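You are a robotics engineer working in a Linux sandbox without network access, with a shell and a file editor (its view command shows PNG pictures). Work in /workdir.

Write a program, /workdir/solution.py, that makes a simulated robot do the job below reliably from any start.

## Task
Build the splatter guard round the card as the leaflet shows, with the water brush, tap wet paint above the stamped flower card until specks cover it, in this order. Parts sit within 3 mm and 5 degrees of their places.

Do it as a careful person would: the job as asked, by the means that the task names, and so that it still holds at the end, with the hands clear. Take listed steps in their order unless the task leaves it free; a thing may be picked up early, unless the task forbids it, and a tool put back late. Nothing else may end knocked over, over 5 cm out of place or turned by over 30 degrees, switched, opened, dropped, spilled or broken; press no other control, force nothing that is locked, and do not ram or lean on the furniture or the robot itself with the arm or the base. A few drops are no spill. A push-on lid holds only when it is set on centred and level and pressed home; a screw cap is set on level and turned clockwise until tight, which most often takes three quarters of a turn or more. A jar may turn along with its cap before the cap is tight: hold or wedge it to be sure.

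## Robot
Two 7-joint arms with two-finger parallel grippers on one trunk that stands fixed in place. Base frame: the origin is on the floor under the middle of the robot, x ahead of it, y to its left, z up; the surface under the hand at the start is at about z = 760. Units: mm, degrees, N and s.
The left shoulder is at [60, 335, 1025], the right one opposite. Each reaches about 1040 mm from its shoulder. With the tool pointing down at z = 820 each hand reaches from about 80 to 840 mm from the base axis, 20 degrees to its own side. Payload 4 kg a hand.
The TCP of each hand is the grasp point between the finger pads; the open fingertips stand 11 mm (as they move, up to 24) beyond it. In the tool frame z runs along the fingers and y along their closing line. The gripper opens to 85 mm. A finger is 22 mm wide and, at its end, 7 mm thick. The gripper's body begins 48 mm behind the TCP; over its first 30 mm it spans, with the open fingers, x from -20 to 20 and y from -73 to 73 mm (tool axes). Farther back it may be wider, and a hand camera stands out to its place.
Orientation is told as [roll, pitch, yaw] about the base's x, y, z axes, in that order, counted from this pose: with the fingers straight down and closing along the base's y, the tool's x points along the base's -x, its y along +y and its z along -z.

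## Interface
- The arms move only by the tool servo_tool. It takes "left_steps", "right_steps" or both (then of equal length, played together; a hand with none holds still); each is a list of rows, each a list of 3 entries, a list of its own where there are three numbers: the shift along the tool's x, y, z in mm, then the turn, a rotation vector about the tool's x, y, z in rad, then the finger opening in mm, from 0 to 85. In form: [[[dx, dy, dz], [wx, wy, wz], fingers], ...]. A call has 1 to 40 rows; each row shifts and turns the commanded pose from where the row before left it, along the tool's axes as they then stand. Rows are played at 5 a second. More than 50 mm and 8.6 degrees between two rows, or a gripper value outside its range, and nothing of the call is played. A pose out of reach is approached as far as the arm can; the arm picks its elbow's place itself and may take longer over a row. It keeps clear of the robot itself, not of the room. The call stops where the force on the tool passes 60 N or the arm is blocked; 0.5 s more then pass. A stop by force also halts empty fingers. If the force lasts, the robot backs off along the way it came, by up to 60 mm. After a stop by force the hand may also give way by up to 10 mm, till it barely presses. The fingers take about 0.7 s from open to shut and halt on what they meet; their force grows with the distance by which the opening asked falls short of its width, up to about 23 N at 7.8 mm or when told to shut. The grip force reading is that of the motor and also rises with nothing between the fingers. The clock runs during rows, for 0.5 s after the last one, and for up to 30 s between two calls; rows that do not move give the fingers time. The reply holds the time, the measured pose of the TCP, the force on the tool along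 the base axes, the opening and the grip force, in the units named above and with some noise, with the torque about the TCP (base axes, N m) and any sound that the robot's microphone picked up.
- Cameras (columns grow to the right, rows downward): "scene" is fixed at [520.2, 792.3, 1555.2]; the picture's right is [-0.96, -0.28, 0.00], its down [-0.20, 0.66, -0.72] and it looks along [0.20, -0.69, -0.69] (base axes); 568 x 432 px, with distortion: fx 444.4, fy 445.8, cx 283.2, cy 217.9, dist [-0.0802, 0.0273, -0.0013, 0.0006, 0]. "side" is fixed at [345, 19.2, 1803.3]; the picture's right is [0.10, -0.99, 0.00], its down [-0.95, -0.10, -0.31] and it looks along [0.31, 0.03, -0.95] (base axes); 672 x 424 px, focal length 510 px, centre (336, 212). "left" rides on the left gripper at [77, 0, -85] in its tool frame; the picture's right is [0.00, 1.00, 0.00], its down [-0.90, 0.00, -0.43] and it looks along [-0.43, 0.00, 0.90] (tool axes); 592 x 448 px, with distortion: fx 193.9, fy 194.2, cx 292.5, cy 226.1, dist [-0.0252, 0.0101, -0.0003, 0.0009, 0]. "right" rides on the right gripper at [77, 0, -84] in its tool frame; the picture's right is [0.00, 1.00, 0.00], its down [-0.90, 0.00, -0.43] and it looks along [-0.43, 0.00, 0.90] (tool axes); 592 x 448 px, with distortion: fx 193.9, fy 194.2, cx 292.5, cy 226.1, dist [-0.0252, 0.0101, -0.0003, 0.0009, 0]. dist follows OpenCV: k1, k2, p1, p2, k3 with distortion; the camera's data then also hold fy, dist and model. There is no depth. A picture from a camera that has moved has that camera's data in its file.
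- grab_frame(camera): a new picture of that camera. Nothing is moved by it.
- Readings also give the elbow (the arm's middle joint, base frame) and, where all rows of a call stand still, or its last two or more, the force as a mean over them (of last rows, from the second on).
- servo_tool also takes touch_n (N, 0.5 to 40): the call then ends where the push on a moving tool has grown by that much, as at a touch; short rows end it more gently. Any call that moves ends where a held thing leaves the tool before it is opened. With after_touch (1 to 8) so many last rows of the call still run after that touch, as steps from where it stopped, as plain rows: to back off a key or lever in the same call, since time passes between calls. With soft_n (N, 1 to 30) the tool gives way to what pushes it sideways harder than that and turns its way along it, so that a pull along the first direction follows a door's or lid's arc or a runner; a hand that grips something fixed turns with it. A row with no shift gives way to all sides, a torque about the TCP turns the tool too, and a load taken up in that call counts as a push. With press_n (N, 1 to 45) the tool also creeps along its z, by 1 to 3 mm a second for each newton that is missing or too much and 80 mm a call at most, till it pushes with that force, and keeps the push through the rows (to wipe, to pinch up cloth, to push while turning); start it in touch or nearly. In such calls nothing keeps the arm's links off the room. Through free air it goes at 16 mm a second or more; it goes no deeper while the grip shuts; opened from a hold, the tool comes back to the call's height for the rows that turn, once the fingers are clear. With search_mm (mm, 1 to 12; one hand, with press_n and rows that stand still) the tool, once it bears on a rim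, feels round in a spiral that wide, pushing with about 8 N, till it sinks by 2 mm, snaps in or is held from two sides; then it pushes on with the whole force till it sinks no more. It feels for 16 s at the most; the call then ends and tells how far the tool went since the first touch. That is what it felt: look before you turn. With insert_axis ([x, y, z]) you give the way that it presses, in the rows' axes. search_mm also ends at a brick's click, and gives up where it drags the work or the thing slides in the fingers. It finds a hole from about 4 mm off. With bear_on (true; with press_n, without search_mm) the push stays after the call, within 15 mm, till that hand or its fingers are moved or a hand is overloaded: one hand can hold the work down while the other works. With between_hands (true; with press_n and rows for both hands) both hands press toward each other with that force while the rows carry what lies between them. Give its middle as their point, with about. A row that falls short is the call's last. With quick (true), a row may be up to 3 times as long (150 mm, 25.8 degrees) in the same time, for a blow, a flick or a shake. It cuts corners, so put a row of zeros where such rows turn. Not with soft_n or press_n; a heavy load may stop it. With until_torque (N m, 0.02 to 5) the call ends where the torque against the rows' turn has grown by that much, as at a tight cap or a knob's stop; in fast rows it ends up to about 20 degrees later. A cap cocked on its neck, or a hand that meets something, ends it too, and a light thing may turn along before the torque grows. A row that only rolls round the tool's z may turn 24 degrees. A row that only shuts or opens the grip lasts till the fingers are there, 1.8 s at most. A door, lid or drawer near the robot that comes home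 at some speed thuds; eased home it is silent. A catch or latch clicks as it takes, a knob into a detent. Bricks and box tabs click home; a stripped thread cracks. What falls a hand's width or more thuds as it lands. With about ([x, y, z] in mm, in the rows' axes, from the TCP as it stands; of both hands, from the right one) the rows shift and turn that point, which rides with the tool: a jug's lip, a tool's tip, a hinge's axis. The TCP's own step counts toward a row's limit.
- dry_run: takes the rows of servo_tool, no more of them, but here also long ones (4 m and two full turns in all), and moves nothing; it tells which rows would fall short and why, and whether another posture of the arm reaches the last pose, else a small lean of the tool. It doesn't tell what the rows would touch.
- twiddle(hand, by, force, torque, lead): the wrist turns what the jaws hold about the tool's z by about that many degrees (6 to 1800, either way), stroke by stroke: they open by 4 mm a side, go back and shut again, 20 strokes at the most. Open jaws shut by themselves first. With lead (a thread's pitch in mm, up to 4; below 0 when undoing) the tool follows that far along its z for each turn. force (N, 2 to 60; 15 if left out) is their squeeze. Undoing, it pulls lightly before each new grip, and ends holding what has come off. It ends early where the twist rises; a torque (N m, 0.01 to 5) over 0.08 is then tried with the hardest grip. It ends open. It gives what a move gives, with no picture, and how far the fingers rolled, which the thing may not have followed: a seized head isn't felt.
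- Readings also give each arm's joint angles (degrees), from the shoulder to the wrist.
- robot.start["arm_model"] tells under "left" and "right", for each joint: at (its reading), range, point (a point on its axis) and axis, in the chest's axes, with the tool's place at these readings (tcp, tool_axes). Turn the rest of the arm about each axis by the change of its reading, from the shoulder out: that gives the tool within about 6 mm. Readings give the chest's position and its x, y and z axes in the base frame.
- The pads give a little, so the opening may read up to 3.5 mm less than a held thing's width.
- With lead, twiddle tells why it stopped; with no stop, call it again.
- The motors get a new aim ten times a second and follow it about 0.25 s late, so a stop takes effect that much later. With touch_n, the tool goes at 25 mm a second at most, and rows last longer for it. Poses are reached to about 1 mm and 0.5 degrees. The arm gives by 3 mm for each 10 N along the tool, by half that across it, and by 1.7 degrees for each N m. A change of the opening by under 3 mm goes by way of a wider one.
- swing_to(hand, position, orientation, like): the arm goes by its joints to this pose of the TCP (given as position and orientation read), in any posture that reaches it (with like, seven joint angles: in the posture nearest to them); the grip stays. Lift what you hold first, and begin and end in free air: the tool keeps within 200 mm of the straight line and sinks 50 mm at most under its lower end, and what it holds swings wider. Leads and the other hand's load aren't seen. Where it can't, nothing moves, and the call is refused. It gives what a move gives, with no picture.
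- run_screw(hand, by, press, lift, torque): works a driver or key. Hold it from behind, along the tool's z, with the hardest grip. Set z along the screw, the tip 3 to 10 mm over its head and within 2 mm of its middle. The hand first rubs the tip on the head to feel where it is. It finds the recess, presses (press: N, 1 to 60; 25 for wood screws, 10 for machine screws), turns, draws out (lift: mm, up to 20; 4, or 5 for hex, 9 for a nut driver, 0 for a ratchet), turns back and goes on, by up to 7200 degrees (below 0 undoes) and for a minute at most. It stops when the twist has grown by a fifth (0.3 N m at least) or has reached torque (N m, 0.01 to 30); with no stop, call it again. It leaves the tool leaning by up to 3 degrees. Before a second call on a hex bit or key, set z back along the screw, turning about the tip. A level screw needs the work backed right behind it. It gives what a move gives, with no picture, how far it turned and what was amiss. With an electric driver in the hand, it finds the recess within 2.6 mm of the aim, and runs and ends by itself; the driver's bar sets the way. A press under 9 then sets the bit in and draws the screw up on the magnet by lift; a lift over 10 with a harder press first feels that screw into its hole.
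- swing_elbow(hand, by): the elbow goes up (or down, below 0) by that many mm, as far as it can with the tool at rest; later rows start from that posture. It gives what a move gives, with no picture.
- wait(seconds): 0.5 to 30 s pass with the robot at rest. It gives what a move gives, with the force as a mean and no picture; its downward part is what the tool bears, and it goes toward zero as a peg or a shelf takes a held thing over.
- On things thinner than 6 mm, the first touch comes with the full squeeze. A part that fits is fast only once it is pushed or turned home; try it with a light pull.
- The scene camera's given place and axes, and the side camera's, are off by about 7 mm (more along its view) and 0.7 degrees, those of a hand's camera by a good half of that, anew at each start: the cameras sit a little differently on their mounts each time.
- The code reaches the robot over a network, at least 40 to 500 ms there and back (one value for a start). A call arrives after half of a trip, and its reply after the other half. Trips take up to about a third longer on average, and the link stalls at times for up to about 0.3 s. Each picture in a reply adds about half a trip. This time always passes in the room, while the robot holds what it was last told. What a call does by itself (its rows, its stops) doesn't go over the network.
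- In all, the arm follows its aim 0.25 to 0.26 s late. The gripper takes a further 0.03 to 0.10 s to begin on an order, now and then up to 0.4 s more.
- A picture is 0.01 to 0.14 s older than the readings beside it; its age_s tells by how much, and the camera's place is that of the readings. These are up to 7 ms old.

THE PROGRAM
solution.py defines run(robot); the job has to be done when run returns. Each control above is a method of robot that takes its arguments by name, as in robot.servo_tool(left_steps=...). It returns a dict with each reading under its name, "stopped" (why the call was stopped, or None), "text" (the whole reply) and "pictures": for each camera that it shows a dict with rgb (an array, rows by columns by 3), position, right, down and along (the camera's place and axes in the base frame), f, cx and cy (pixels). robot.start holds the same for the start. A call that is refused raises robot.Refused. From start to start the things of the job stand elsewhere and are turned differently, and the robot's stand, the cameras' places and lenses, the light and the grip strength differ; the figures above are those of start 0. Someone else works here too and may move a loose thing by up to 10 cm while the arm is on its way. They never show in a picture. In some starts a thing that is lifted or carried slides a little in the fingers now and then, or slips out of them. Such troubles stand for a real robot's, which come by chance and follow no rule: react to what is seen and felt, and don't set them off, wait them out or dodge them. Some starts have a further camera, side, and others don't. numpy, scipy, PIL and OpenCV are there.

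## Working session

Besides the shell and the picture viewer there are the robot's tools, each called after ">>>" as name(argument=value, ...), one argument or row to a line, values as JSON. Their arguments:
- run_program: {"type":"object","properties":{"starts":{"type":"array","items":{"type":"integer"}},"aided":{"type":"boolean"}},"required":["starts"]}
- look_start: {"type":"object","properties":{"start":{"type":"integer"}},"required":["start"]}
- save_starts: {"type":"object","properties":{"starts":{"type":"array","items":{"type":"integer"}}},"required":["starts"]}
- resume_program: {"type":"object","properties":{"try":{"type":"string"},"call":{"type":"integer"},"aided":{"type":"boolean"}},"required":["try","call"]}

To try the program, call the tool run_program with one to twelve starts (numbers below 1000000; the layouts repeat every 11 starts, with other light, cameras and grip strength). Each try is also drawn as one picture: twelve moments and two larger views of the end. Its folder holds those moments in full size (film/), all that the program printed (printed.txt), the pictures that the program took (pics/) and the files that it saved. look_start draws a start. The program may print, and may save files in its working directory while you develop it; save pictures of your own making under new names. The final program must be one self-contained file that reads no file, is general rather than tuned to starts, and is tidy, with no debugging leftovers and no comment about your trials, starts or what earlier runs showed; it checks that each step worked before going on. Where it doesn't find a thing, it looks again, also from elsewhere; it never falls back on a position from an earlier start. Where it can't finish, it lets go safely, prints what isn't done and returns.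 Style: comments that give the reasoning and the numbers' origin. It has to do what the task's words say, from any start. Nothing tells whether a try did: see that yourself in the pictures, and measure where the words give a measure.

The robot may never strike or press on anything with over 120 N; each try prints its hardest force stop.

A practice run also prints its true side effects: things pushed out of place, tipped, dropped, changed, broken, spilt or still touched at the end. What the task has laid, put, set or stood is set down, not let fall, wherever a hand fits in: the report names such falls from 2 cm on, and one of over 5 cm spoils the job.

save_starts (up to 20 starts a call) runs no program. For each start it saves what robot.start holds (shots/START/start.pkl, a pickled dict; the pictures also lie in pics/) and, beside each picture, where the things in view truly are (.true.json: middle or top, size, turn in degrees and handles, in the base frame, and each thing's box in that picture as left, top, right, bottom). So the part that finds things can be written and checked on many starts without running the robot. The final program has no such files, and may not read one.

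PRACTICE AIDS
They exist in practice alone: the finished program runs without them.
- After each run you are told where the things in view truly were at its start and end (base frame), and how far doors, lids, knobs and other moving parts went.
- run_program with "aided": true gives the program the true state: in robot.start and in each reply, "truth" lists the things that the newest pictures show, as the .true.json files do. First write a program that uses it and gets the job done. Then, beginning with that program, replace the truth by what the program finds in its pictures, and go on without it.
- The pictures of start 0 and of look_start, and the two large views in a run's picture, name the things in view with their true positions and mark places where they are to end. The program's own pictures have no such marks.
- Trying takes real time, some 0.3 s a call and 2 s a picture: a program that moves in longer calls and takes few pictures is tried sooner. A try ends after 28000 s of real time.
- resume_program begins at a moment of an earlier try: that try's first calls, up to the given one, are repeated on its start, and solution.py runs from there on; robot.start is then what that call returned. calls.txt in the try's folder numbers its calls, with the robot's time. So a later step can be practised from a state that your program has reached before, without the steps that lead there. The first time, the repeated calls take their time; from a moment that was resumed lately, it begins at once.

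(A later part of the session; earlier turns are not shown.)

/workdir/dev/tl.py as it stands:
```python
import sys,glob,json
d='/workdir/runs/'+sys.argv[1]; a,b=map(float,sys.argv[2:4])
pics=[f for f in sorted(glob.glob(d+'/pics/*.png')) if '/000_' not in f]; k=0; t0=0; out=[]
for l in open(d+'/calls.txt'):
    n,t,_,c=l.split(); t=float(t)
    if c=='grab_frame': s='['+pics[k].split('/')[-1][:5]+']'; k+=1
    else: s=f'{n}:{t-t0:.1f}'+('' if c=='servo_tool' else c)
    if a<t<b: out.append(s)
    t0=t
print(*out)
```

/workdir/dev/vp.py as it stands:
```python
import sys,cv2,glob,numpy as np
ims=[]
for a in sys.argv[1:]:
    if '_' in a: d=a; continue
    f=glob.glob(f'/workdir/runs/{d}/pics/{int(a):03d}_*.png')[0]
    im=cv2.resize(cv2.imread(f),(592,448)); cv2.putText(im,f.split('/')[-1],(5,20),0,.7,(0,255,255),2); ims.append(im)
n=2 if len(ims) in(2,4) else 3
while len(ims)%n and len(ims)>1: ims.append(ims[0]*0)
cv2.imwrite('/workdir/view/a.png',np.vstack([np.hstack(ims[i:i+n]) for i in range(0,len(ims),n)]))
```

```bash
cd /workdir; python3 dev/tl.py 104_start327 400 640; echo; python3 dev/tl.py 104_start321 300 560; echo;  python3 dev/tl.py 104_start328 300 520; echo; python3 dev/tl.py 104_start318 60 200; grep -n "BRACE" src/40_parts.py src/45_rests.py src/55_grasps.py; cat src/55_grasps.py; sed -n 1,50p src/40_parts.py
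```

```text
182:2.5 183:5.0 184:1.7 [218_l] [219_r] 187:2.8 188:1.3 189:1.4 190:2.7 191:2.0 [225_l] [226_r] 194:4.3 195:6.0 196:4.2swing_to 197:3.8 [232_r] 199:1.6 200:2.7 201:1.5 202:2.0 203:2.6 204:1.2 205:5.6 [241_r] 207:3.9 [243_r] 209:3.9 [245_r] 211:3.9 [247_r] 213:7.6 214:3.2 [251_l] [252_r] 217:4.8 218:4.8 [255_r] 220:1.4 221:2.8 222:1.5 223:2.0 224:3.2 225:4.8 [263_l] [264_r] 228:1.6 229:2.8 230:1.5 231:1.6 232:1.7 233:4.3 234:3.8 [272_l] [273_r] 237:2.9 238:2.7 239:1.7 240:1.9 241:1.4 [280_l] [281_r] 244:6.9 245:2.3 246:1.8 247:1.9 248:1.4 [287_l] [288_r] 251:8.0 252:6.8 [292_l] 254:3.7 255:3.0 256:2.7 257:4.6 [297_l] 259:3.8 [299_l] 261:3.8 [301_l] 263:3.9 [303_l] 265:5.6 266:3.5 [307_l] [308_r] 269:12.3 270:4.6 [311_l] 272:3.8 [313_l] 274:3.8 [315_l] 276:3.9 [318_l]

143:1.8 144:2.8 145:3.8 [173_l] [174_r] 148:3.0 149:2.2 150:4.8 [179_l] [180_r] 153:2.0 154:1.2 155:1.1 156:1.2 157:1.2 158:1.2 159:1.1 160:1.2 161:2.6 [190_l] [191_r] 164:5.6 165:3.0 [195_l] 167:1.5 168:2.5 169:1.2 170:1.8 171:2.2 172:3.8 [202_l] [203_r] 175:3.1 176:2.1 177:4.6 178:1.6 [209_l] [210_r] 181:2.5 182:1.2 183:1.2 184:1.1 185:2.6 [216_l] [217_r] 188:5.4 189:4.8 190:2.0 191:2.2 [223_r] 193:1.2 194:2.5 195:1.4 196:1.8 197:4.1 198:4.3 [231_l] [232_r] 201:1.5 202:2.5 203:1.3 204:1.3 205:1.2 206:1.6 207:3.6 208:3.2 [241_l] [242_r] 211:2.6 212:2.2 213:1.8 214:1.7 215:1.3 [249_l] [250_r] 218:2.6 219:2.4 220:1.6 221:1.8 222:1.2 [256_l] [257_r] 225:2.6 226:2.4 227:1.8 228:1.8 229:3.5 230:4.2 [265_l] 232:1.9 233:2.8 234:2.5 235:3.2 236:4.6 [272_r] 238:3.6 [274_r] 240:3.6 [276_r] 242:3.6 [278_r] 244:5.1 245:3.3 [281_l] [282_r] 248:5.1 249:3.6 [286_r] 251:1.2 252:2.5 253:1.4 254:1.8 255:1.8 256:4.2 [293_l] [294_r] 259:1.4 260:2.6 261:1.4 262:1.1 263:1.6 264:3.3 265:3.4 [303_l] [304_r] 268:2.7 269:2.4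 270:1.3 271:2.6 [309_l] [310_r] 274:5.1 275:4.8 [313_l] 277:1.2 278:2.6 279:1.3 280:1.8 281:4.7

128:1.0swing_to 129:6.3 130:5.2 [159_l] 132:1.6 133:2.8 134:1.3 135:1.9 136:3.0 137:3.8 [167_l] [168_r] 140:3.4 141:2.5 142:5.0 [172_l] [173_r] 145:2.7 146:3.1 [177_l] [178_r] 149:6.5 150:3.4 [181_l] 152:1.7 153:2.7 154:1.3 155:1.4 156:1.5 157:1.9 158:2.4 159:3.8 [191_l] [192_r] 162:3.4 163:2.3 164:5.0 165:1.7 [198_l] [199_r] 168:2.5 169:1.3 170:1.3 171:2.8 [204_l] [205_r] 174:5.1 175:4.9 [209_r] 177:1.6 178:2.7 179:1.4 180:1.9 181:3.7 182:4.9 [216_l] [217_r] 185:2.1 186:2.7 187:1.3 188:1.3 189:1.8 190:3.8 191:3.2 [226_l] [227_r] 194:3.3 195:2.9 196:1.5 197:2.0 198:1.4 [234_l] [235_r] 201:3.0 202:2.6 203:1.4 204:2.0 205:1.4 [241_l] [242_r] 208:2.8 209:2.5 210:1.6 211:2.7 [247_l] [248_r] 214:4.8 [251_l] [252_r] 217:5.6 218:4.6 [255_l] 220:1.4 221:2.9 222:1.3 223:1.4 224:1.3 225:1.9 226:4.9 227:3.8 [265_l] [266_r] 230:2.6 231:2.3 232:1.5 [270_l] [271_r] 235:1.9 236:1.4 237:2.7 [275_l] [276_r]

32:33.6 33:0.9swing_to 34:6.8 [042_l] 36:1.2 37:2.6 38:1.3 39:1.8 40:5.2 41:1.4 42:4.7 [053_l] 44:3.7 [055_l] 46:3.6 [058_l] 48:3.7 [060_l] 50:13.8 [063_l] 52:3.7 [065_l] 54:3.6 [068_l] 56:3.7 [070_l] 58:14.5 59:2.8swing_to 60:4.3 [075_r] 62:3.7 [078_r] 64:3.6 [080_r] 66:3.7 [082_r] 68:15.6 [085_l] 70:3.6 [087_l] 72:3.7 [089_l] 74:3.7 [092_l]
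src/40_parts.py:66:BRACE = Shape("brace", "wood", 5).block((-97, -12, -5), (97, 12, 5))
src/40_parts.py:68:    BRACE.rim(end * X + 5 * face, face, 4.25, "hole")
src/45_rests.py:18:    BRACE: [rest(5, FLAT, 180, 3), rest(12, turn(X, 90), 180, 3)],
src/45_rests.py:33:    rolls = {LONG: any_way, SHORT: any_way, BRACE: (-45, 0, 45, 90), POST: (-30, 0, 30)}.get(shape, [0])
src/55_grasps.py:86:    BRACE: grasps(FLIPS, brace_holds(), upset=2.5),

# ---------------------------------------------------------------- ways to hold each part

# T is the tool's pose in the thing's frame. It is `plain` turned by a twin: a
# turn that leaves the thing looking the same. `plain` is how the hand sits
# once the thing's frame has been renamed by that turn. With a `final` grasp
# the part can be set in. With `feel` the fingers go on until they meet the table.
Grasp = collections.namedtuple("Grasp", "T width opening cost plain final feel", defaults=[False])


def grasps(twins, holds, upset=0.0):
    """All variants of the holds (place, along, closing, width, cost, final, feel)."""
    plains = [(jaws(place, along, side * closing), *rest) for place, along, closing, *rest in holds for side in (1, -1)]
    return [Grasp(twin @ T, width, min(width + 16, 85), cost + upset * (twin[2, 2] < 0), T, *flags)
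            for T, width, cost, *flags in plains for twin in twins]


def slant(degrees, toward=X):
    return np.sin(np.radians(degrees)) * toward - np.cos(np.radians(degrees)) * Z


def tips_at(place, along, width):
    return np.array(place, float) - fingertip(width) * along


def post_holds():
    for tilt, height in itertools.product((0, 20, 32, 45, 60, 75, 90, 110, 135), (12, -3, -18)):
        along, cost = slant(tilt), abs(tilt - 32) / 90 + (12 - height) / 80
        if tilt <= 60:
            yield tips_at(height * Z + 19 * along, along, 28), along, Y, 28, cost, True
        if tilt >= 45:      # for a post that lies: the pads end 4 above the face that it lies on
            depth = (10 - 11 * abs(along[2])) / along[0]
            yield tips_at(height * Z + depth * along, along, 28), along, Y, 28, cost + 0.3, tilt <= 60
    for tilt in (0, 25, 45, 60):
        # By the pin, with a corner of the pads: that leaves the body free for the other hand.
        corner = np.array([-11 * np.cos(np.radians(2 * tilt)), 0, 32])
        yield tips_at(corner + 11 * slant(tilt + 90), slant(tilt), 8), slant(tilt), Y, 8, 0.8 + tilt / 200, False


def panel_holds(width, places, short):
    half = width / 2
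    for x, tilt, depth in itertools.product(places, (-45, -30, -15, 0, 15, 25, 35, 45), (26, 18)):
        # By the faces, with the lowest corner of the pads that far under the top edge.
        tips = (x, 0, half - depth + 11 * abs(np.sin(np.radians(tilt))))
        cost = abs(tilt) / 150 + abs(x) / 300 + (26 - depth) / 30
        yield tips_at(tips, slant(tilt), 3), slant(tilt), Y, 3, cost, not short
        if not short and depth == 26:       # a long panel that has fallen may be upside down
            yield tips_at(np.multiply(tips, (1, 1, -1)), slant(180 - tilt), 3), slant(180 - tilt), Y, 3, cost, False
    for x, face in itertools.product((-1.1 * width - 4, *places, 1.1 * width + 4), (Y, -Y)):
        # By the long edges: well within the pads, or from the table with the very tips. A panel that
        # lies on something is taken askew, so that the finger at its low edge stands flat on the table.
        yield tips_at(x * X + 12 * face, face, width), face, Z, width, abs(x) / 200, short and x == 0
        for askew, low in [(0, Z), *itertools.product((6, 12, 20, 28), (Z, -Z))]:
            c, s, _ = bearing(askew)
            along, closing, span = c * face + s * low, c * low - s * face, c * width + 3 * s
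            tips = x * X + half * low - 1.5 * face - span / 2 * closing
            yield tips_at(tips, along, span), along, closing, round(span), 1 + abs(x) / 150, False, True


def brace_holds():
    for x, tilt in itertools.product((-70, -38, 0, 38, 70), (-45, -30, -15, 0, 15, 30, 45)):
        corner, cost = 11 * abs(np.sin(np.radians(tilt))), abs(tilt) / 60 + abs(x) / 200
        yield tips_at((x, 0, corner - 3.5), slant(tilt), 24), slant(tilt), Y, 24, cost, False
        along = turn(X, -90)[:3, :3] @ slant(tilt)
        yield tips_at((x, corner - 10, 0), along, 10), along, Z, 10, cost, False
    # Only a slanted hand reaches the pins. It holds the brace level across two opposite edges.
    across = unit([0, -24, 10])
    for x, tilt in ((0, 0), (0, 30), (0, -30), (-25, 35), (25, -35)):
        along = turn(X, -22.6)[:3, :3] @ slant(tilt)
        yield tips_at(x * X + 15 * along, along, 26), along, across, 26, abs(tilt) / 150 + abs(x) / 100, True


def round_holds(places, width, depth, extra=0):
    """The fingertips reach that far past the axis; 5 is all that there is room for on the table."""
    for x, tilt in itertools.product(places, (-40, -20, 0, 20, 40)):
        tips = (x, 0, 11 * abs(np.sin(np.radians(tilt))) - depth)
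        yield tips_at(tips, slant(tilt), width), slant(tilt), Y, width, abs(tilt) / 80 + abs(x) / 200 + extra, x == 0


FLIPS = [np.eye(4), turn(X, 180), turn(Y, 180), turn(Z, 180)]
ROLLS = [turn(X, a) for a in range(0, 360, 20)]
GRASPS = {
    POST: grasps([turn(Z, a) for a in range(0, 360, 90)], post_holds()),
    SHORT: grasps(FLIPS, panel_holds(59, (-50, 0, 50), True), upset=0.6),
    LONG: grasps(FLIPS[:1], panel_holds(73, (-40, 10, 40, 70), False)),
    BRACE: grasps(FLIPS, brace_holds(), upset=2.5),
    ROD: grasps([roll @ flip for roll in ROLLS for flip in FLIPS[::3]],
                [*round_holds((0, 35, 70), 10, 10), *round_holds((0, 60), 10, 5, 1)]),
    # For tapping, the brush lies along the fingers like a pen.
    BRUSH: grasps(ROLLS, [*round_holds((-25, 52), 13, 4.5), (tips_at((0, 0, 0), X, 13), X, Y, 13, 0, True)]),
}

# ---------------------------------------------------------------- the things
# Their sizes were measured beforehand, the details in close pictures by the hand cameras.

BOARD_TOP = TABLE + 9
SPAN = 80.0              # from the rail's middle to each post


def tenon_and_pin(s):
    return s.block((-4.9, -4.9, -40), (4.9, 4.9, -30)).barrel(Z, 30, 39, 4).barrel(Z, 39, 43, 4, 3).rim(43 * Z, Z, 3)


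def post_shape():
    """28 square and 60 tall, a 3.6 groove down each side, a square tenon below, a pin on top."""
    s, half, lip = Shape("post", "wood", 4), 14, 1.8
    for u, v in ((X, Y), (Y, -X), (-X, -Y), (-Y, X)):
        s.solid(lip * (u + v) - 30 * Z, half * (u + v) + 29.4 * Z)
        s.line(half * (u + v) - 30 * Z, half * (u + v) + 28 * Z, u, v)
        for a, b in ((u, v), (v, u)):
            s.line(half * a + lip * b - 30 * Z, half * a + lip * b + 28 * Z, a, -b, DARK)
            for z, up, out, gap in ((-30, -Z, half, lip), (29.6, Z, 13.7, 2.2)):      # the top edges are chamfered
                s.line(out * a + gap * b + z * Z, out * (a + b) + z * Z, up, a)
                s.line(6 * a + gap * b + z * Z, half * a + gap * b + z * Z, up, -b, DARK)
    return tenon_and_pin(s.solid((-5, -5, -30), (5, 5, 30)))


def board_shape():
    """The parts board: two post holders, slotted blocks for three panels, two cradles for the rod."""
    s = Shape("board", "wood", 7, proof=0.45).block((-115, -115, -9), (115, 115, 0))
    for side in (1, -1):
        s.block((70 * side - 16, -34, 0), (70 * side + 16, -2, 12)).rim([70 * side, -18, 12], Z, 5.4, "hole")
        s.solid((60 * side - 4, -111, 0), (60 * side + 4, -90, 18), (1, 1, 5))
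        for y in (100, 62, 24):
            s.solid((45 * side - 10, y - 9, 0), (45 * side + 10, y + 9, 14))
    return s


def long_panel_shape():
    """208 by 73; at +x a tongue that passes over the rail, near -x the notch for the rod."""
    outline = [(-104, -36.5), (96, -36.5), (96, -21.5), (104, -21.5), (104, 36.5),
               (-64.2, 36.5), (-64.2, 18), (-75.2, 18), (-75.2, 36.5), (-104, 36.5)]
    s = Shape("long panel", "any", 5).prism(outline, -1.5, 1.5, (X, Z, Y))
    s.solid((-104, -1.5, -36.5), (96, 1.5, 18)).solid((-64, -1.5, -21.5), (104, 1.5, 36.5))
    return s.solid((-104, -1.5, 17), (-75, 1.5, 36.5))


def palette_shape():
    """170 by 80, in four columns of wells. The tops of its walls are brighter than anything beside them."""
    s = Shape("palette", "any", 5).solid((-85, -40, -15), (85, 40, 0))
    for side in (1, -1):
```

View /workdir/runs/104_start327/film.png

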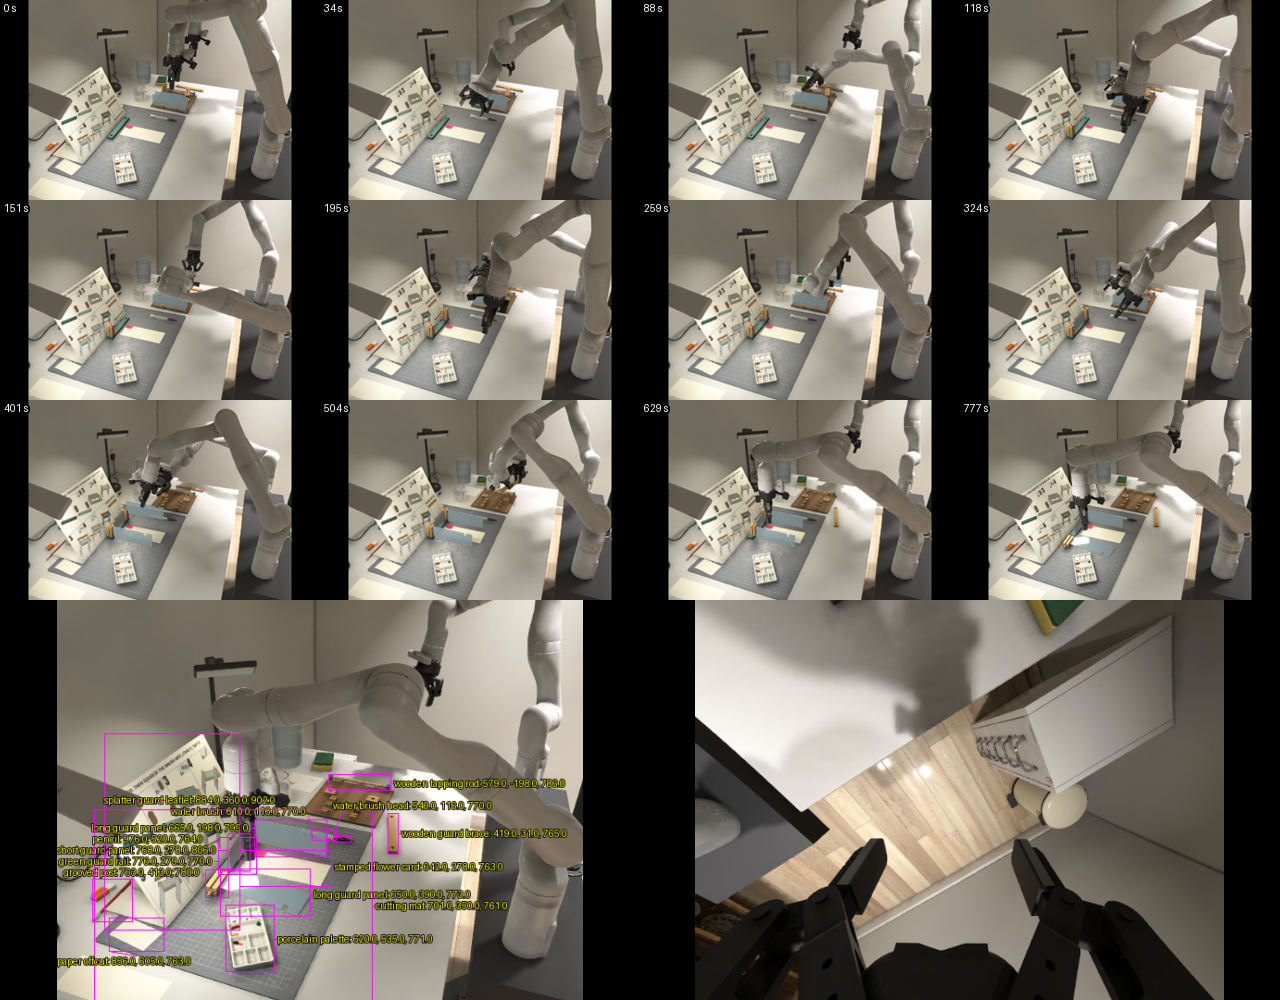

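```bash
cd /workdir && cat > /tmp/z.py <<'E'
import cv2,numpy as np,json,glob
rows=[]
for d,L in (('104_start327',[272,273,280,281,287,288]),('104_start321',[241,242,249,250,256,257]),('104_start328',[226,227,234,235,241,242]),('104_start327',[292,307,308,311,313,315])):
    ims=[]
    for n in L:
        f=glob.glob(f'runs/{d}/pics/{n}_*.png')[0]
        a,b,c,e=(76,40,516,400) if 'left' in f else (230,90,420,245)
        im=cv2.resize(cv2.imread(f)[b:e,a:c],(330,270),interpolation=cv2.INTER_CUBIC); cv2.putText(im,d[-3:]+' '+f.split('/')[-1][:5],(5,20),0,.6,(0,255,255),2); ims.append(im)
    rows.append(np.hstack(ims))
cv2.imwrite('view/a.png',np.vstack(rows))
E
python3 /tmp/z.py; cat dev/t_end.py | head -40; sed -n 50,99p src/40_parts.py
```

```text
# the last check of the guard, replayed from a final build's pictures
__name__='x'
exec(open('/workdir/dev/t_count.py').read())
def true_error(*a): return ''
def eyes(d,rail):
    f=d+'/eyes.state'
    if not os.path.exists(f):
        E={h:Eye() for h in OTHER}
        for h,m in (('left',(-190,80,0)),('right',(-190,-130,0))):
            fs=[g for g in sorted(glob.glob(d+f'/pics/*_{h}.json')) if '/000_' not in g][1:8]
            P=[load(g,E[h],85) for g in fs[::-1]]; E[h].balance(P); calibrate(P,np.add(rail,m))
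        pickle.dump(dict(eyes={h:(e.mount,e.gain) for h,e in E.items()}),open(f,'wb'))
    return state(f)[1]
class J(Painter):
    def __init__(s): s.things=[]; s.placed={}; s.corrections=collections.Counter(); s.drift=np.zeros(6); s.board=None
    def watch(s): pass
    def look(s,h): return load(s.files[h],s.E[h],85)
def setup(d):
    s=int(d.split('start')[-1]); R=shift(*RAILS[s%11],777); j=J(); j.E=eyes(d,R[:3,3])
    fs=[g for g in sorted(glob.glob(d+'/pics/*_left.json')) if '/000_' not in g][1:8]
    T=fit(RAIL,R,[load(g,j.E['left'],85) for g in fs],(4,4,.3,.1,.1,3),(6,4,2,1.5,1))[0]
    j.home=level(*T[:2,3],777,heading(T[:3,0])); j.rail=j.add(RAIL,j.home); j.R=R
    for k in STEPS: j.placed[k]=j.add(STEPS[k][0],j.seat_of(k))
    j.files={h:sorted(glob.glob(d+f'/pics/*_{h}.json'))[-1] for h in OTHER}
    return j
if 'MAIN' not in globals():
  ims=[]
  for d in sorted(sum((glob.glob(f'/workdir/runs/{a}*') for a in sys.argv[1:]),[])):
    j=setup(d); out=[]; log=lambda *a: out.append(a)
    for k in range(4): out.clear(); P=j.see_guard()
    W=lambda T:np.r_[(T-j.R)[:2,3],heading(T[:3,0])]
    print(d[-3:],'home',W(j.home),'rail',W(j.rail.T),'right',out[1][1],'steady',W(j.steady_frame()),end=' ')
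    for k in ('left side','right side','bar'):
        j.sits(k,j.placed[k],P); print(k[:3],(j.placed[k].T-j.R@PLACES[k])[:2,3].round(1),round(out[-1][2],1),end=' ')
    print(flush=True)
    ims+=[draw(p,[(ROD,j.placed['bar'].T),(RAIL,j.rail.T)],900) for p in P]
  show(ims[:4],2)
    for side in (1, -1):
        s.line((-81, 40 * side, 0), (81, 40 * side, 0), Z, side * Y, DARK)
        for x in (85, 43.5, 2, -39.5):
            s.line((x * side, -36, 0), (x * side, 36, 0), Z, side * X, DARK)
    return s.spot("crimson", (-33, 20, -11), (-35, 30, -10), (-10, 28, -10))


# The rail's frame is the guard's: on its top face, x away from the card, y along it.
RAIL = Shape("rail", "teal", 5).block((-14, -97, -14), (14, 97, 0))
RAIL.square_hole(0, SPAN, 0, 5.1).square_hole(0, -SPAN, 0, 5.1)
POST = post_shape()
POST_ENDS = tenon_and_pin(Shape("post's ends", "wood", 2).solid((-14, -14, -29.9), (14, 14, 29.9)))
SHORT = Shape("short panel", "any", 4).block((-74.5, -1.5, -29.5), (74.5, 1.5, 29.5))
LONG = long_panel_shape()
for panel, half in ((SHORT, 65), (LONG, 90)):
    panel.spot("tinted", *itertools.product(np.linspace(-half, half, 4), [0], (-22, 0, 22)))
BRACE = Shape("brace", "wood", 5).block((-97, -12, -5), (97, 12, 5))
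for end, face in itertools.product((SPAN, -SPAN), (Z, -Z)):
    BRACE.rim(end * X + 5 * face, face, 4.25, "hole")
ROD = Shape("rod", "any", 5, ("greenish", 92.5)).barrel(X, -92, 92, 5).barrel(X, 92, 104, 9).barrel(X, -104, -92, 9)
for end in (X, -X):
    ROD.rim(103.5 * end, end, 8.5).rim(92 * end, -end, 8.5)
ROD.spot("teal", 98 * X, -98 * X)
BRUSH = Shape("brush", "any", 4, ("black", 52.5), proof=0.66)
BRUSH.barrel(X, -51, 62, 6.5).barrel(X, 62, 80, 6.5, 5).barrel(X, 80, 95, 5, 2)
BRUSH.rim(52 * X, X, 6.5, "collar", 32).rim(-51 * X, -X, 6, n=24)
BRUSH.spot("dark", 58 * X, 70 * X, 80 * X, 88 * X).spot("fair", -45 * X, -15 * X, 15 * X, 40 * X)
BOARD = board_shape()
CARD = Shape("card", "paper", 6, proof=0.78).solid((-108, -44.5, -0.4), (108, 44.5, 0))
for side in (1, -1):
    CARD.line((-108, 44.5 * side, 0), (108, 44.5 * side, 0), Z, side * Y, DARK)
    CARD.line((108 * side, -44.5, 0), (108 * side, 44.5, 0), Z, side * X, DARK)
PALETTE = palette_shape()
JAR = Shape("jar", "any", 5).rim([0, 0, 82], Z, 29.6, n=36)     # of clear glass, so only its mouth shows
JAR.solid((-35, -20, 0), (35, 20, 82)).solid((-20, -35, 0), (20, 35, 82)).solid((-29, -29, 0), (29, 29, 82))
# The leaflet stands just behind the rail and leans back by 17 degrees.
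LEAFLET = Shape("leaflet", "any", 5).solid((0, -135, 0), (1, 295, 292))
BEHIND_RAIL = shift(23, 0, -14) @ turn(Y, 17)

# Where the leaflet has the parts, in the rail's frame.
PLACES = {
    "left post": shift(0, SPAN, 30),
    "right post": shift(0, -SPAN, 30),
    "back": level(0, 0, 29.5, 90),
    "left side": shift(-110.3, SPAN, 22.5),
    "right side": shift(-110.3, -SPAN, 22.5),
    "top": level(0, 0, 65, 90),
    "bar": level(-180, 0, 45.5, 90),
}
```

View /workdir/view/a.png

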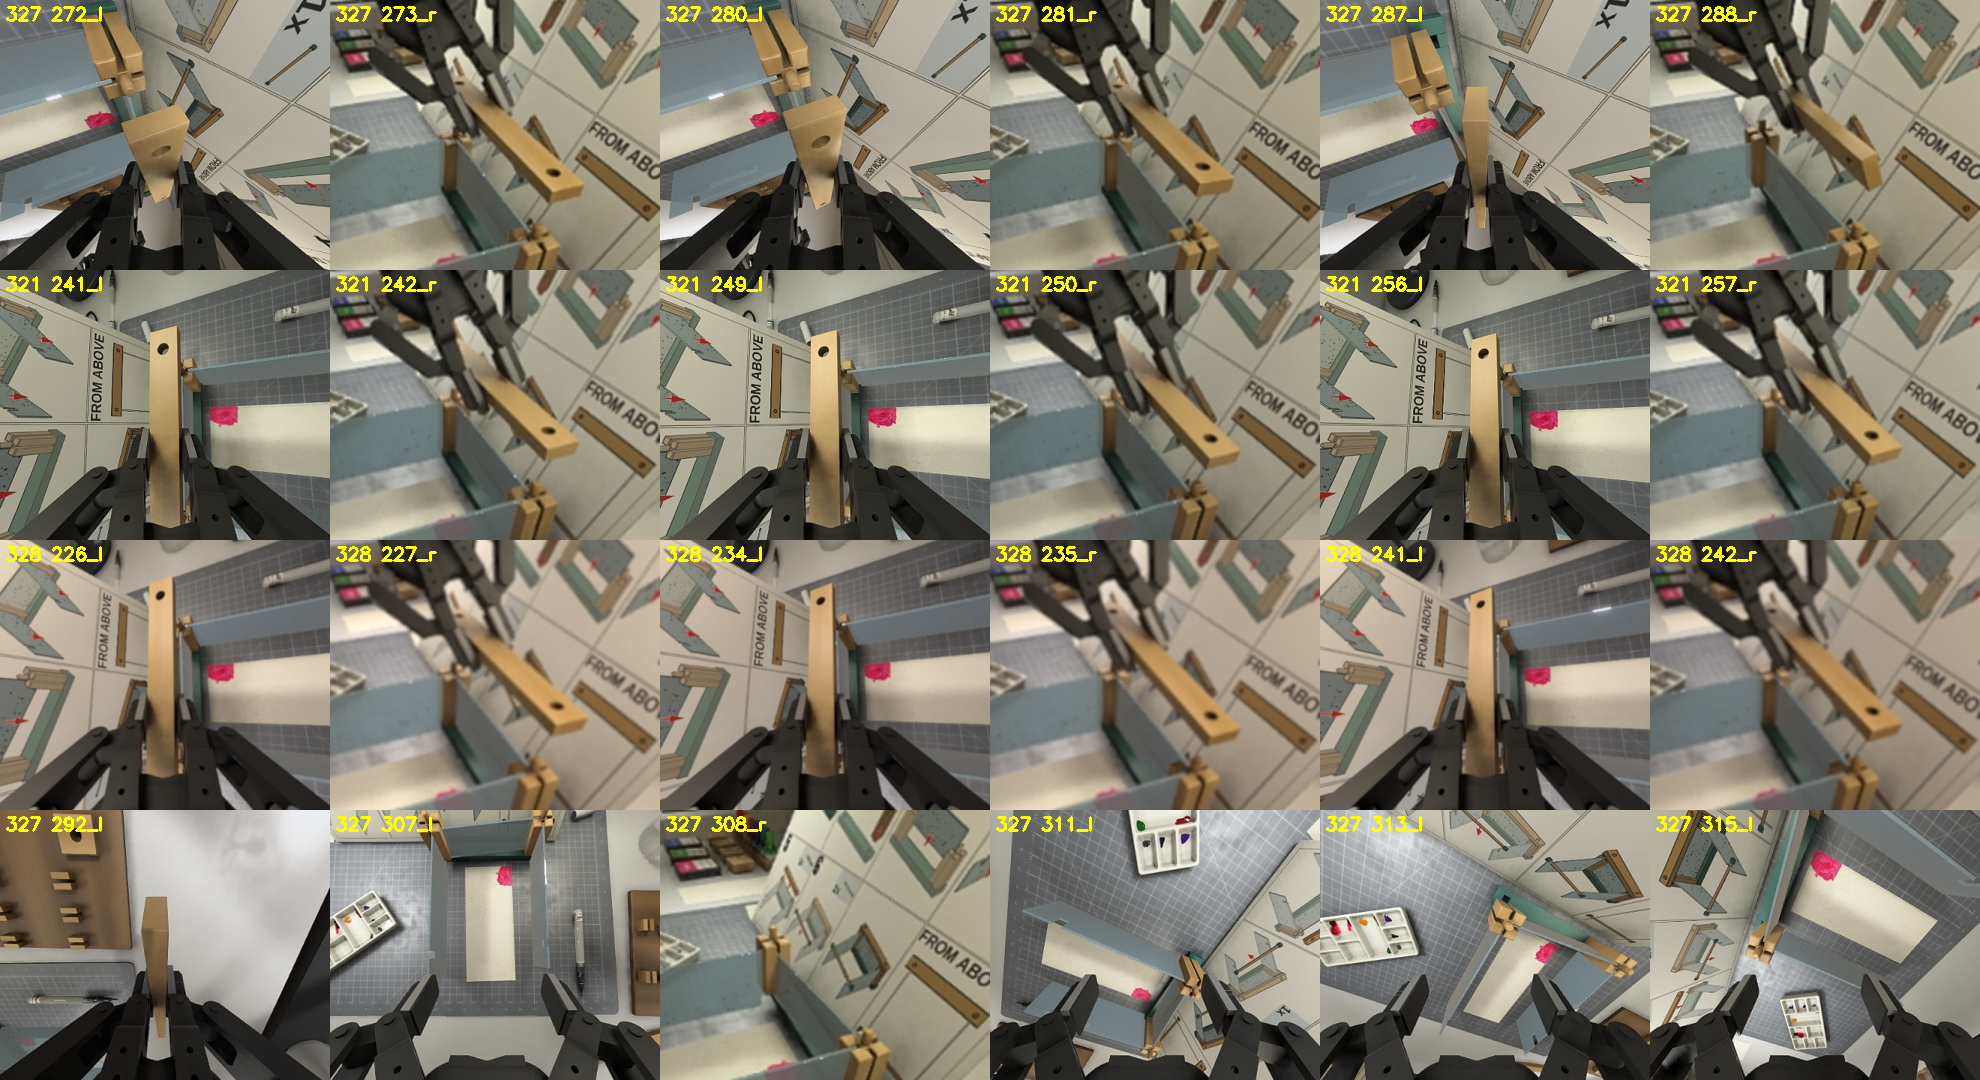

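```bash
cd /workdir && for f in $(grep -l "brace sticks\|brace does not" runs/0[6-9]*/printed.txt runs/10*/printed.txt); do echo "$(echo $f | cut -d/ -f2): $(grep -E "^(Mishap|Giving)" $f | sed 's/Mishap: the //' | tr '\n' ' ' | cut -c1-230)"; done; ls -d runs/0[89]*_start* runs/10[124]_start* | wc -l; python3 dev/vp.py 104_start318 42 53 55 58 60 63
```

```text
100_start289: brace sticks. brace sticks. brace sticks. rod sticks. rod sticks. rod sticks. 
102_start314: post left the left hand. long panel left the left hand. brace sticks. brace sticks. brace rolled over between the fingers. 
104_start321: brace sticks. brace sticks. brace sticks. 
104_start327: short panel left the right hand. brace left the right hand. brace sticks. brace sticks. brace rolled over between the fingers. Mishap: no hand can get at the post. Mishap: no hand can get at the post. Mishap: no hand can get at th
104_start328: brace sticks. brace sticks. rod does not sit right. 
123
```

View /workdir/view/a.png

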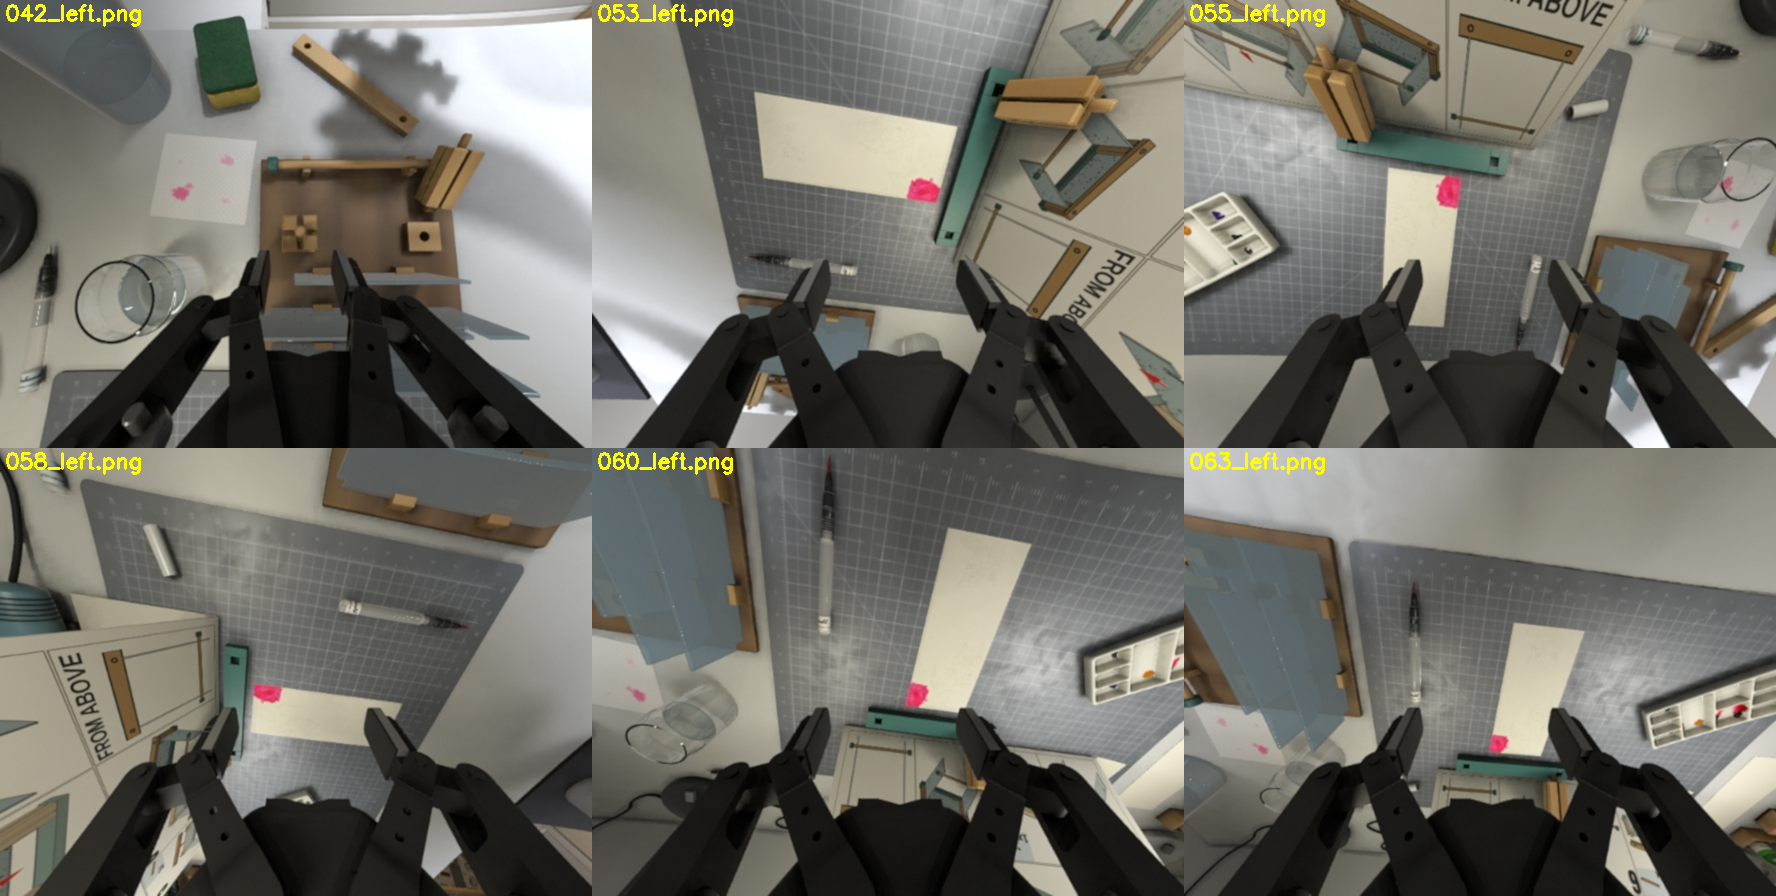

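```bash
cd /workdir && diff old/final_089.py old/final_104.py | cut -c1-150; cat src/45_rests.py; cat dev/t_count.py | head -30; grep -c "" runs/08[34]*/printed.txt | head -3; grep -h "sticks" runs/0[6-9]*/printed.txt | sort | uniq -c
```

```text
1909c1909,1913
<             self.inspect(thing, self.see_guard())
---
>             pictures = self.see_guard()
>             if self.opening("left") < thing.grasp.width - 8:      # far more than the pads give
>                 self.put_aside("left")
>                 raise Trouble(f"the {thing.shape.name} rolled over between the fingers")
>             self.inspect(thing, pictures)
1991a1996,2027
>     def draw_off_card(self, hand):
>         """Draw the load off the card sideways while the other hand's fingertips hold that down, if both have room."""
>         thing, other = self.load(hand), OTHER[hand]
>         points, shut, presses = self.obstacles(other), thing.grasp._replace(width=0, opening=0), []
>         round_about = range(-90, 91, 45)
>         for x, y, *lean in itertools.product((-80, 0, 80), (-22, 22), (0, 20, 40), round_about, round_about):
>             T = tool(apply(self.card.T, (x, y, 0)), *lean) @ shift(z=-fingertip(0))
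>             T = shift(z=MAT + 2 - lowest(T, hand_boxes(0))) @ T
>             presses.append((self.fitness(other, T, shut, points, 60), T))
>         cost, press = min(presses, key=first)
>         aside = heading(self.card.T[:3, 1] * (inv(self.card.T) @ self.where(thing))[1, 3])
>         # Half the card's width frees any edge; rising meanwhile clears what lies beside it.
>         ends = [shift(*(45 * bearing(aside + a) + 30 * Z)) @ self.aim[hand] for a in (0, 40, -40, 80, -80)]
>         end = self.standpoint(hand, ends, self.opening(hand), 1)
>         if cost < 2 and end is not None:
>             self.checked = -1
>             self.travel(other, press @ shift(z=-60), 0)
>             self.move(other, shift(z=6) @ press, HOLD, step=10)
>             self.touch(other, (0, 0, -14), 4)
>             self.move(other, shift(z=-4) @ self.aim[other], HOLD)       # some 6 N, by the arm's give
>             self.move(hand, shift(z=-15) @ end, shift(z=30) @ end, step=4)
>             self.move(other, press @ shift(z=-60), step=10)
> 
>     def lift(self, hand):
>         """A fallen panel that leans a little over the card may have caught its edge, and would carry it off."""
>         thing = self.load(hand)
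>         T, paper = self.where(thing), apply(self.card.T, CARD.skin)
>         leans = thing.shape in (LONG, SHORT) and 3 < abs(wrap(angle(T[:3, 1], Z), 180)) < 30
>         if leans and inside(T, thing.shape.boxes, paper, 20).any() and not self.load(OTHER[hand]):
>             self.draw_off_card(hand)
>         super().lift(hand)
> 
2128a2165,2166
>         if max(apart(self.dab(0, 60), self.aim["left"])) > 8:       # from elsewhere, the guard may be in the way
>             self.travel("left", self.dab(0, 60))


# How each thing can rest: its pose over the floor, and the yaws to try, close enough
# that its far ends are off by 3 mm at most.
def rest(height, turned, period, step):
    return shift(z=height) @ turned, np.arange(0, period, step)


FLAT = np.eye(4)
RESTS = {
    RAIL: [rest(14, turn(Z, -90), 180, 3)],
    CARD: [rest(0.4, turn(Z, -90), 180, 3)],
    PALETTE: [rest(15, FLAT, 360, 3)],
    BOARD: [rest(9, FLAT, 360, 2)],
    JAR: [rest(0, FLAT, 1, 1)],
    BRUSH: [rest(6.5, FLAT, 360, 4)],
    ROD: [rest(9, FLAT, 180, 3)],
    BRACE: [rest(5, FLAT, 180, 3), rest(12, turn(X, 90), 180, 3)],
    SHORT: [rest(1.5, turn(X, 90), 180, 3)],
    LONG: [rest(1.5, turn(X, side), 360, 3) for side in (90, -90)],
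    # A post stands on its tenon, lies on a face, or leans on something with either end up.
    POST: [rest(40, FLAT, 90, 10), rest(14, turn(Y, 90), 360, 10)]
          + [rest(height, turn(Y, tilt), 360, 10) for height, tilt in ((26, 68), (32, 55), (26, 112), (32, 125))],
}
# The board's slots and cradles, where a part is looked for first.
RACK = {LONG: [shift(4, 100, 36.5), shift(4, 62, 36.5)], SHORT: [shift(0, 24, 29.5)], ROD: [shift(0, -100.5, 17)]}


def tumbles(shape):
    """Further ways in which a fallen thing may lie: level on a block or on panels, or leaning on something."""
    lying = RESTS[shape][shape is POST][0]
    any_way = range(-72, 91, 18)
    rolls = {LONG: any_way, SHORT: any_way, BRACE: (-45, 0, 45, 90), POST: (-30, 0, 30)}.get(shape, [0])
    pitches = {POST: (0, 15, 35), BRUSH: range(-45, 46, 9)}.get(shape, (0, 7, 14, 21, 29, 38))
    turned = [turn(Y, pitch) @ turn(X, roll) @ lying for pitch, roll in itertools.product(pitches, rolls)]
    return [shift(z=up) @ lying for up in (12, 20, 50, 75)] + [shift(z=-lowest(T, shape.boxes)) @ T for T in turned]
exec(open('/workdir/dev/common.py').read())
import json
RAILS={0:(876,279),1:(776,279),8:(776,279),2:(826,179),7:(826,179),3:(776,179),9:(776,179),4:(826,229),5:(776,229),6:(776,229),10:(776,229)}
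def load(f,eye,op):
    j=json.load(open(f)); j['rgb']=cv2.imread(f[:-4]+'png')[...,::-1]
    p=Picture(j,eye,op); p.hands=[(p.stated@inv(CAMERA),finger_boxes(op))]; return p
def looks_of(d):
    s=int(d.split('start')[-1]); rail=shift(*RAILS[s%11],777); c=rail[:3,3]-(133,0,13.6); eye=Eye(); out=[]
    fs=sorted(glob.glob(d+'/pics/*_right.json'))
    eye.balance([load(f,eye,85) for f in fs[2:9]])
    scr=[(rail,RAIL.cores)]+[(rail@PLACES[k],STEPS[k][0].cores) for k in STEPS]
    for f in fs:
        j=json.load(open(f)); p=np.array(j['position'])-c
        if -150<p[0]<-40 and abs(p[1])<45 and p[2]<215 and j['along'][2]<-0.9:
            p=load(f,eye,0); C=level(*c,0.4)
            T,sc=max((fit(CARD,shift(z=z)@C,[p],(5,5,8,.3,.3,.5),(8,5,3,1.5,1),scr) for z in (-10,0,10)),key=lambda a:a[1])
            p.stated=C@inv(T)@p.stated; out.append((p,C,scr,sc))
    return out
def detect(p,C,scr,sign=1):
    grid=apply(C,plane_grid(np.arange(-102,102,.5),np.arange(-39,39,.5),0)); at=p.project(grid)
    plan=np.log(np.maximum(sample(p.balanced(),at,cv2.INTER_CUBIC),1)+6)
    red,green,_=cv2.split(cv2.GaussianBlur(plan,(0,0),.8))
    pink=(red-green>np.median(red-green)+.1).astype(np.uint8)
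    hidden=(cv2.morphologyEx(pink,cv2.MORPH_OPEN,np.ones((9,9),np.uint8))>0)|~p.shows(at)
    for U,b in scr: hidden|=ray_hits(apply(inv(U),p.place),apply(inv(U),grid.reshape(-1,3)),b).reshape(hidden.shape)
    free=~ndimage.maximum_filter(hidden,13)
    depth=hollow(sign*green,13)-.8*hollow(sign*red,13)
    return plan,free,depth,free&(depth>.035)&(depth==ndimage.maximum_filter(depth,5))
if __name__=='__main__':
    ims=[]
runs/083_start236/printed.txt:4
runs/083_start237/printed.txt:4
runs/083_start238/printed.txt:6
      4 Mishap: the long panel sticks.
      1 Mishap: the rod sticks.
```

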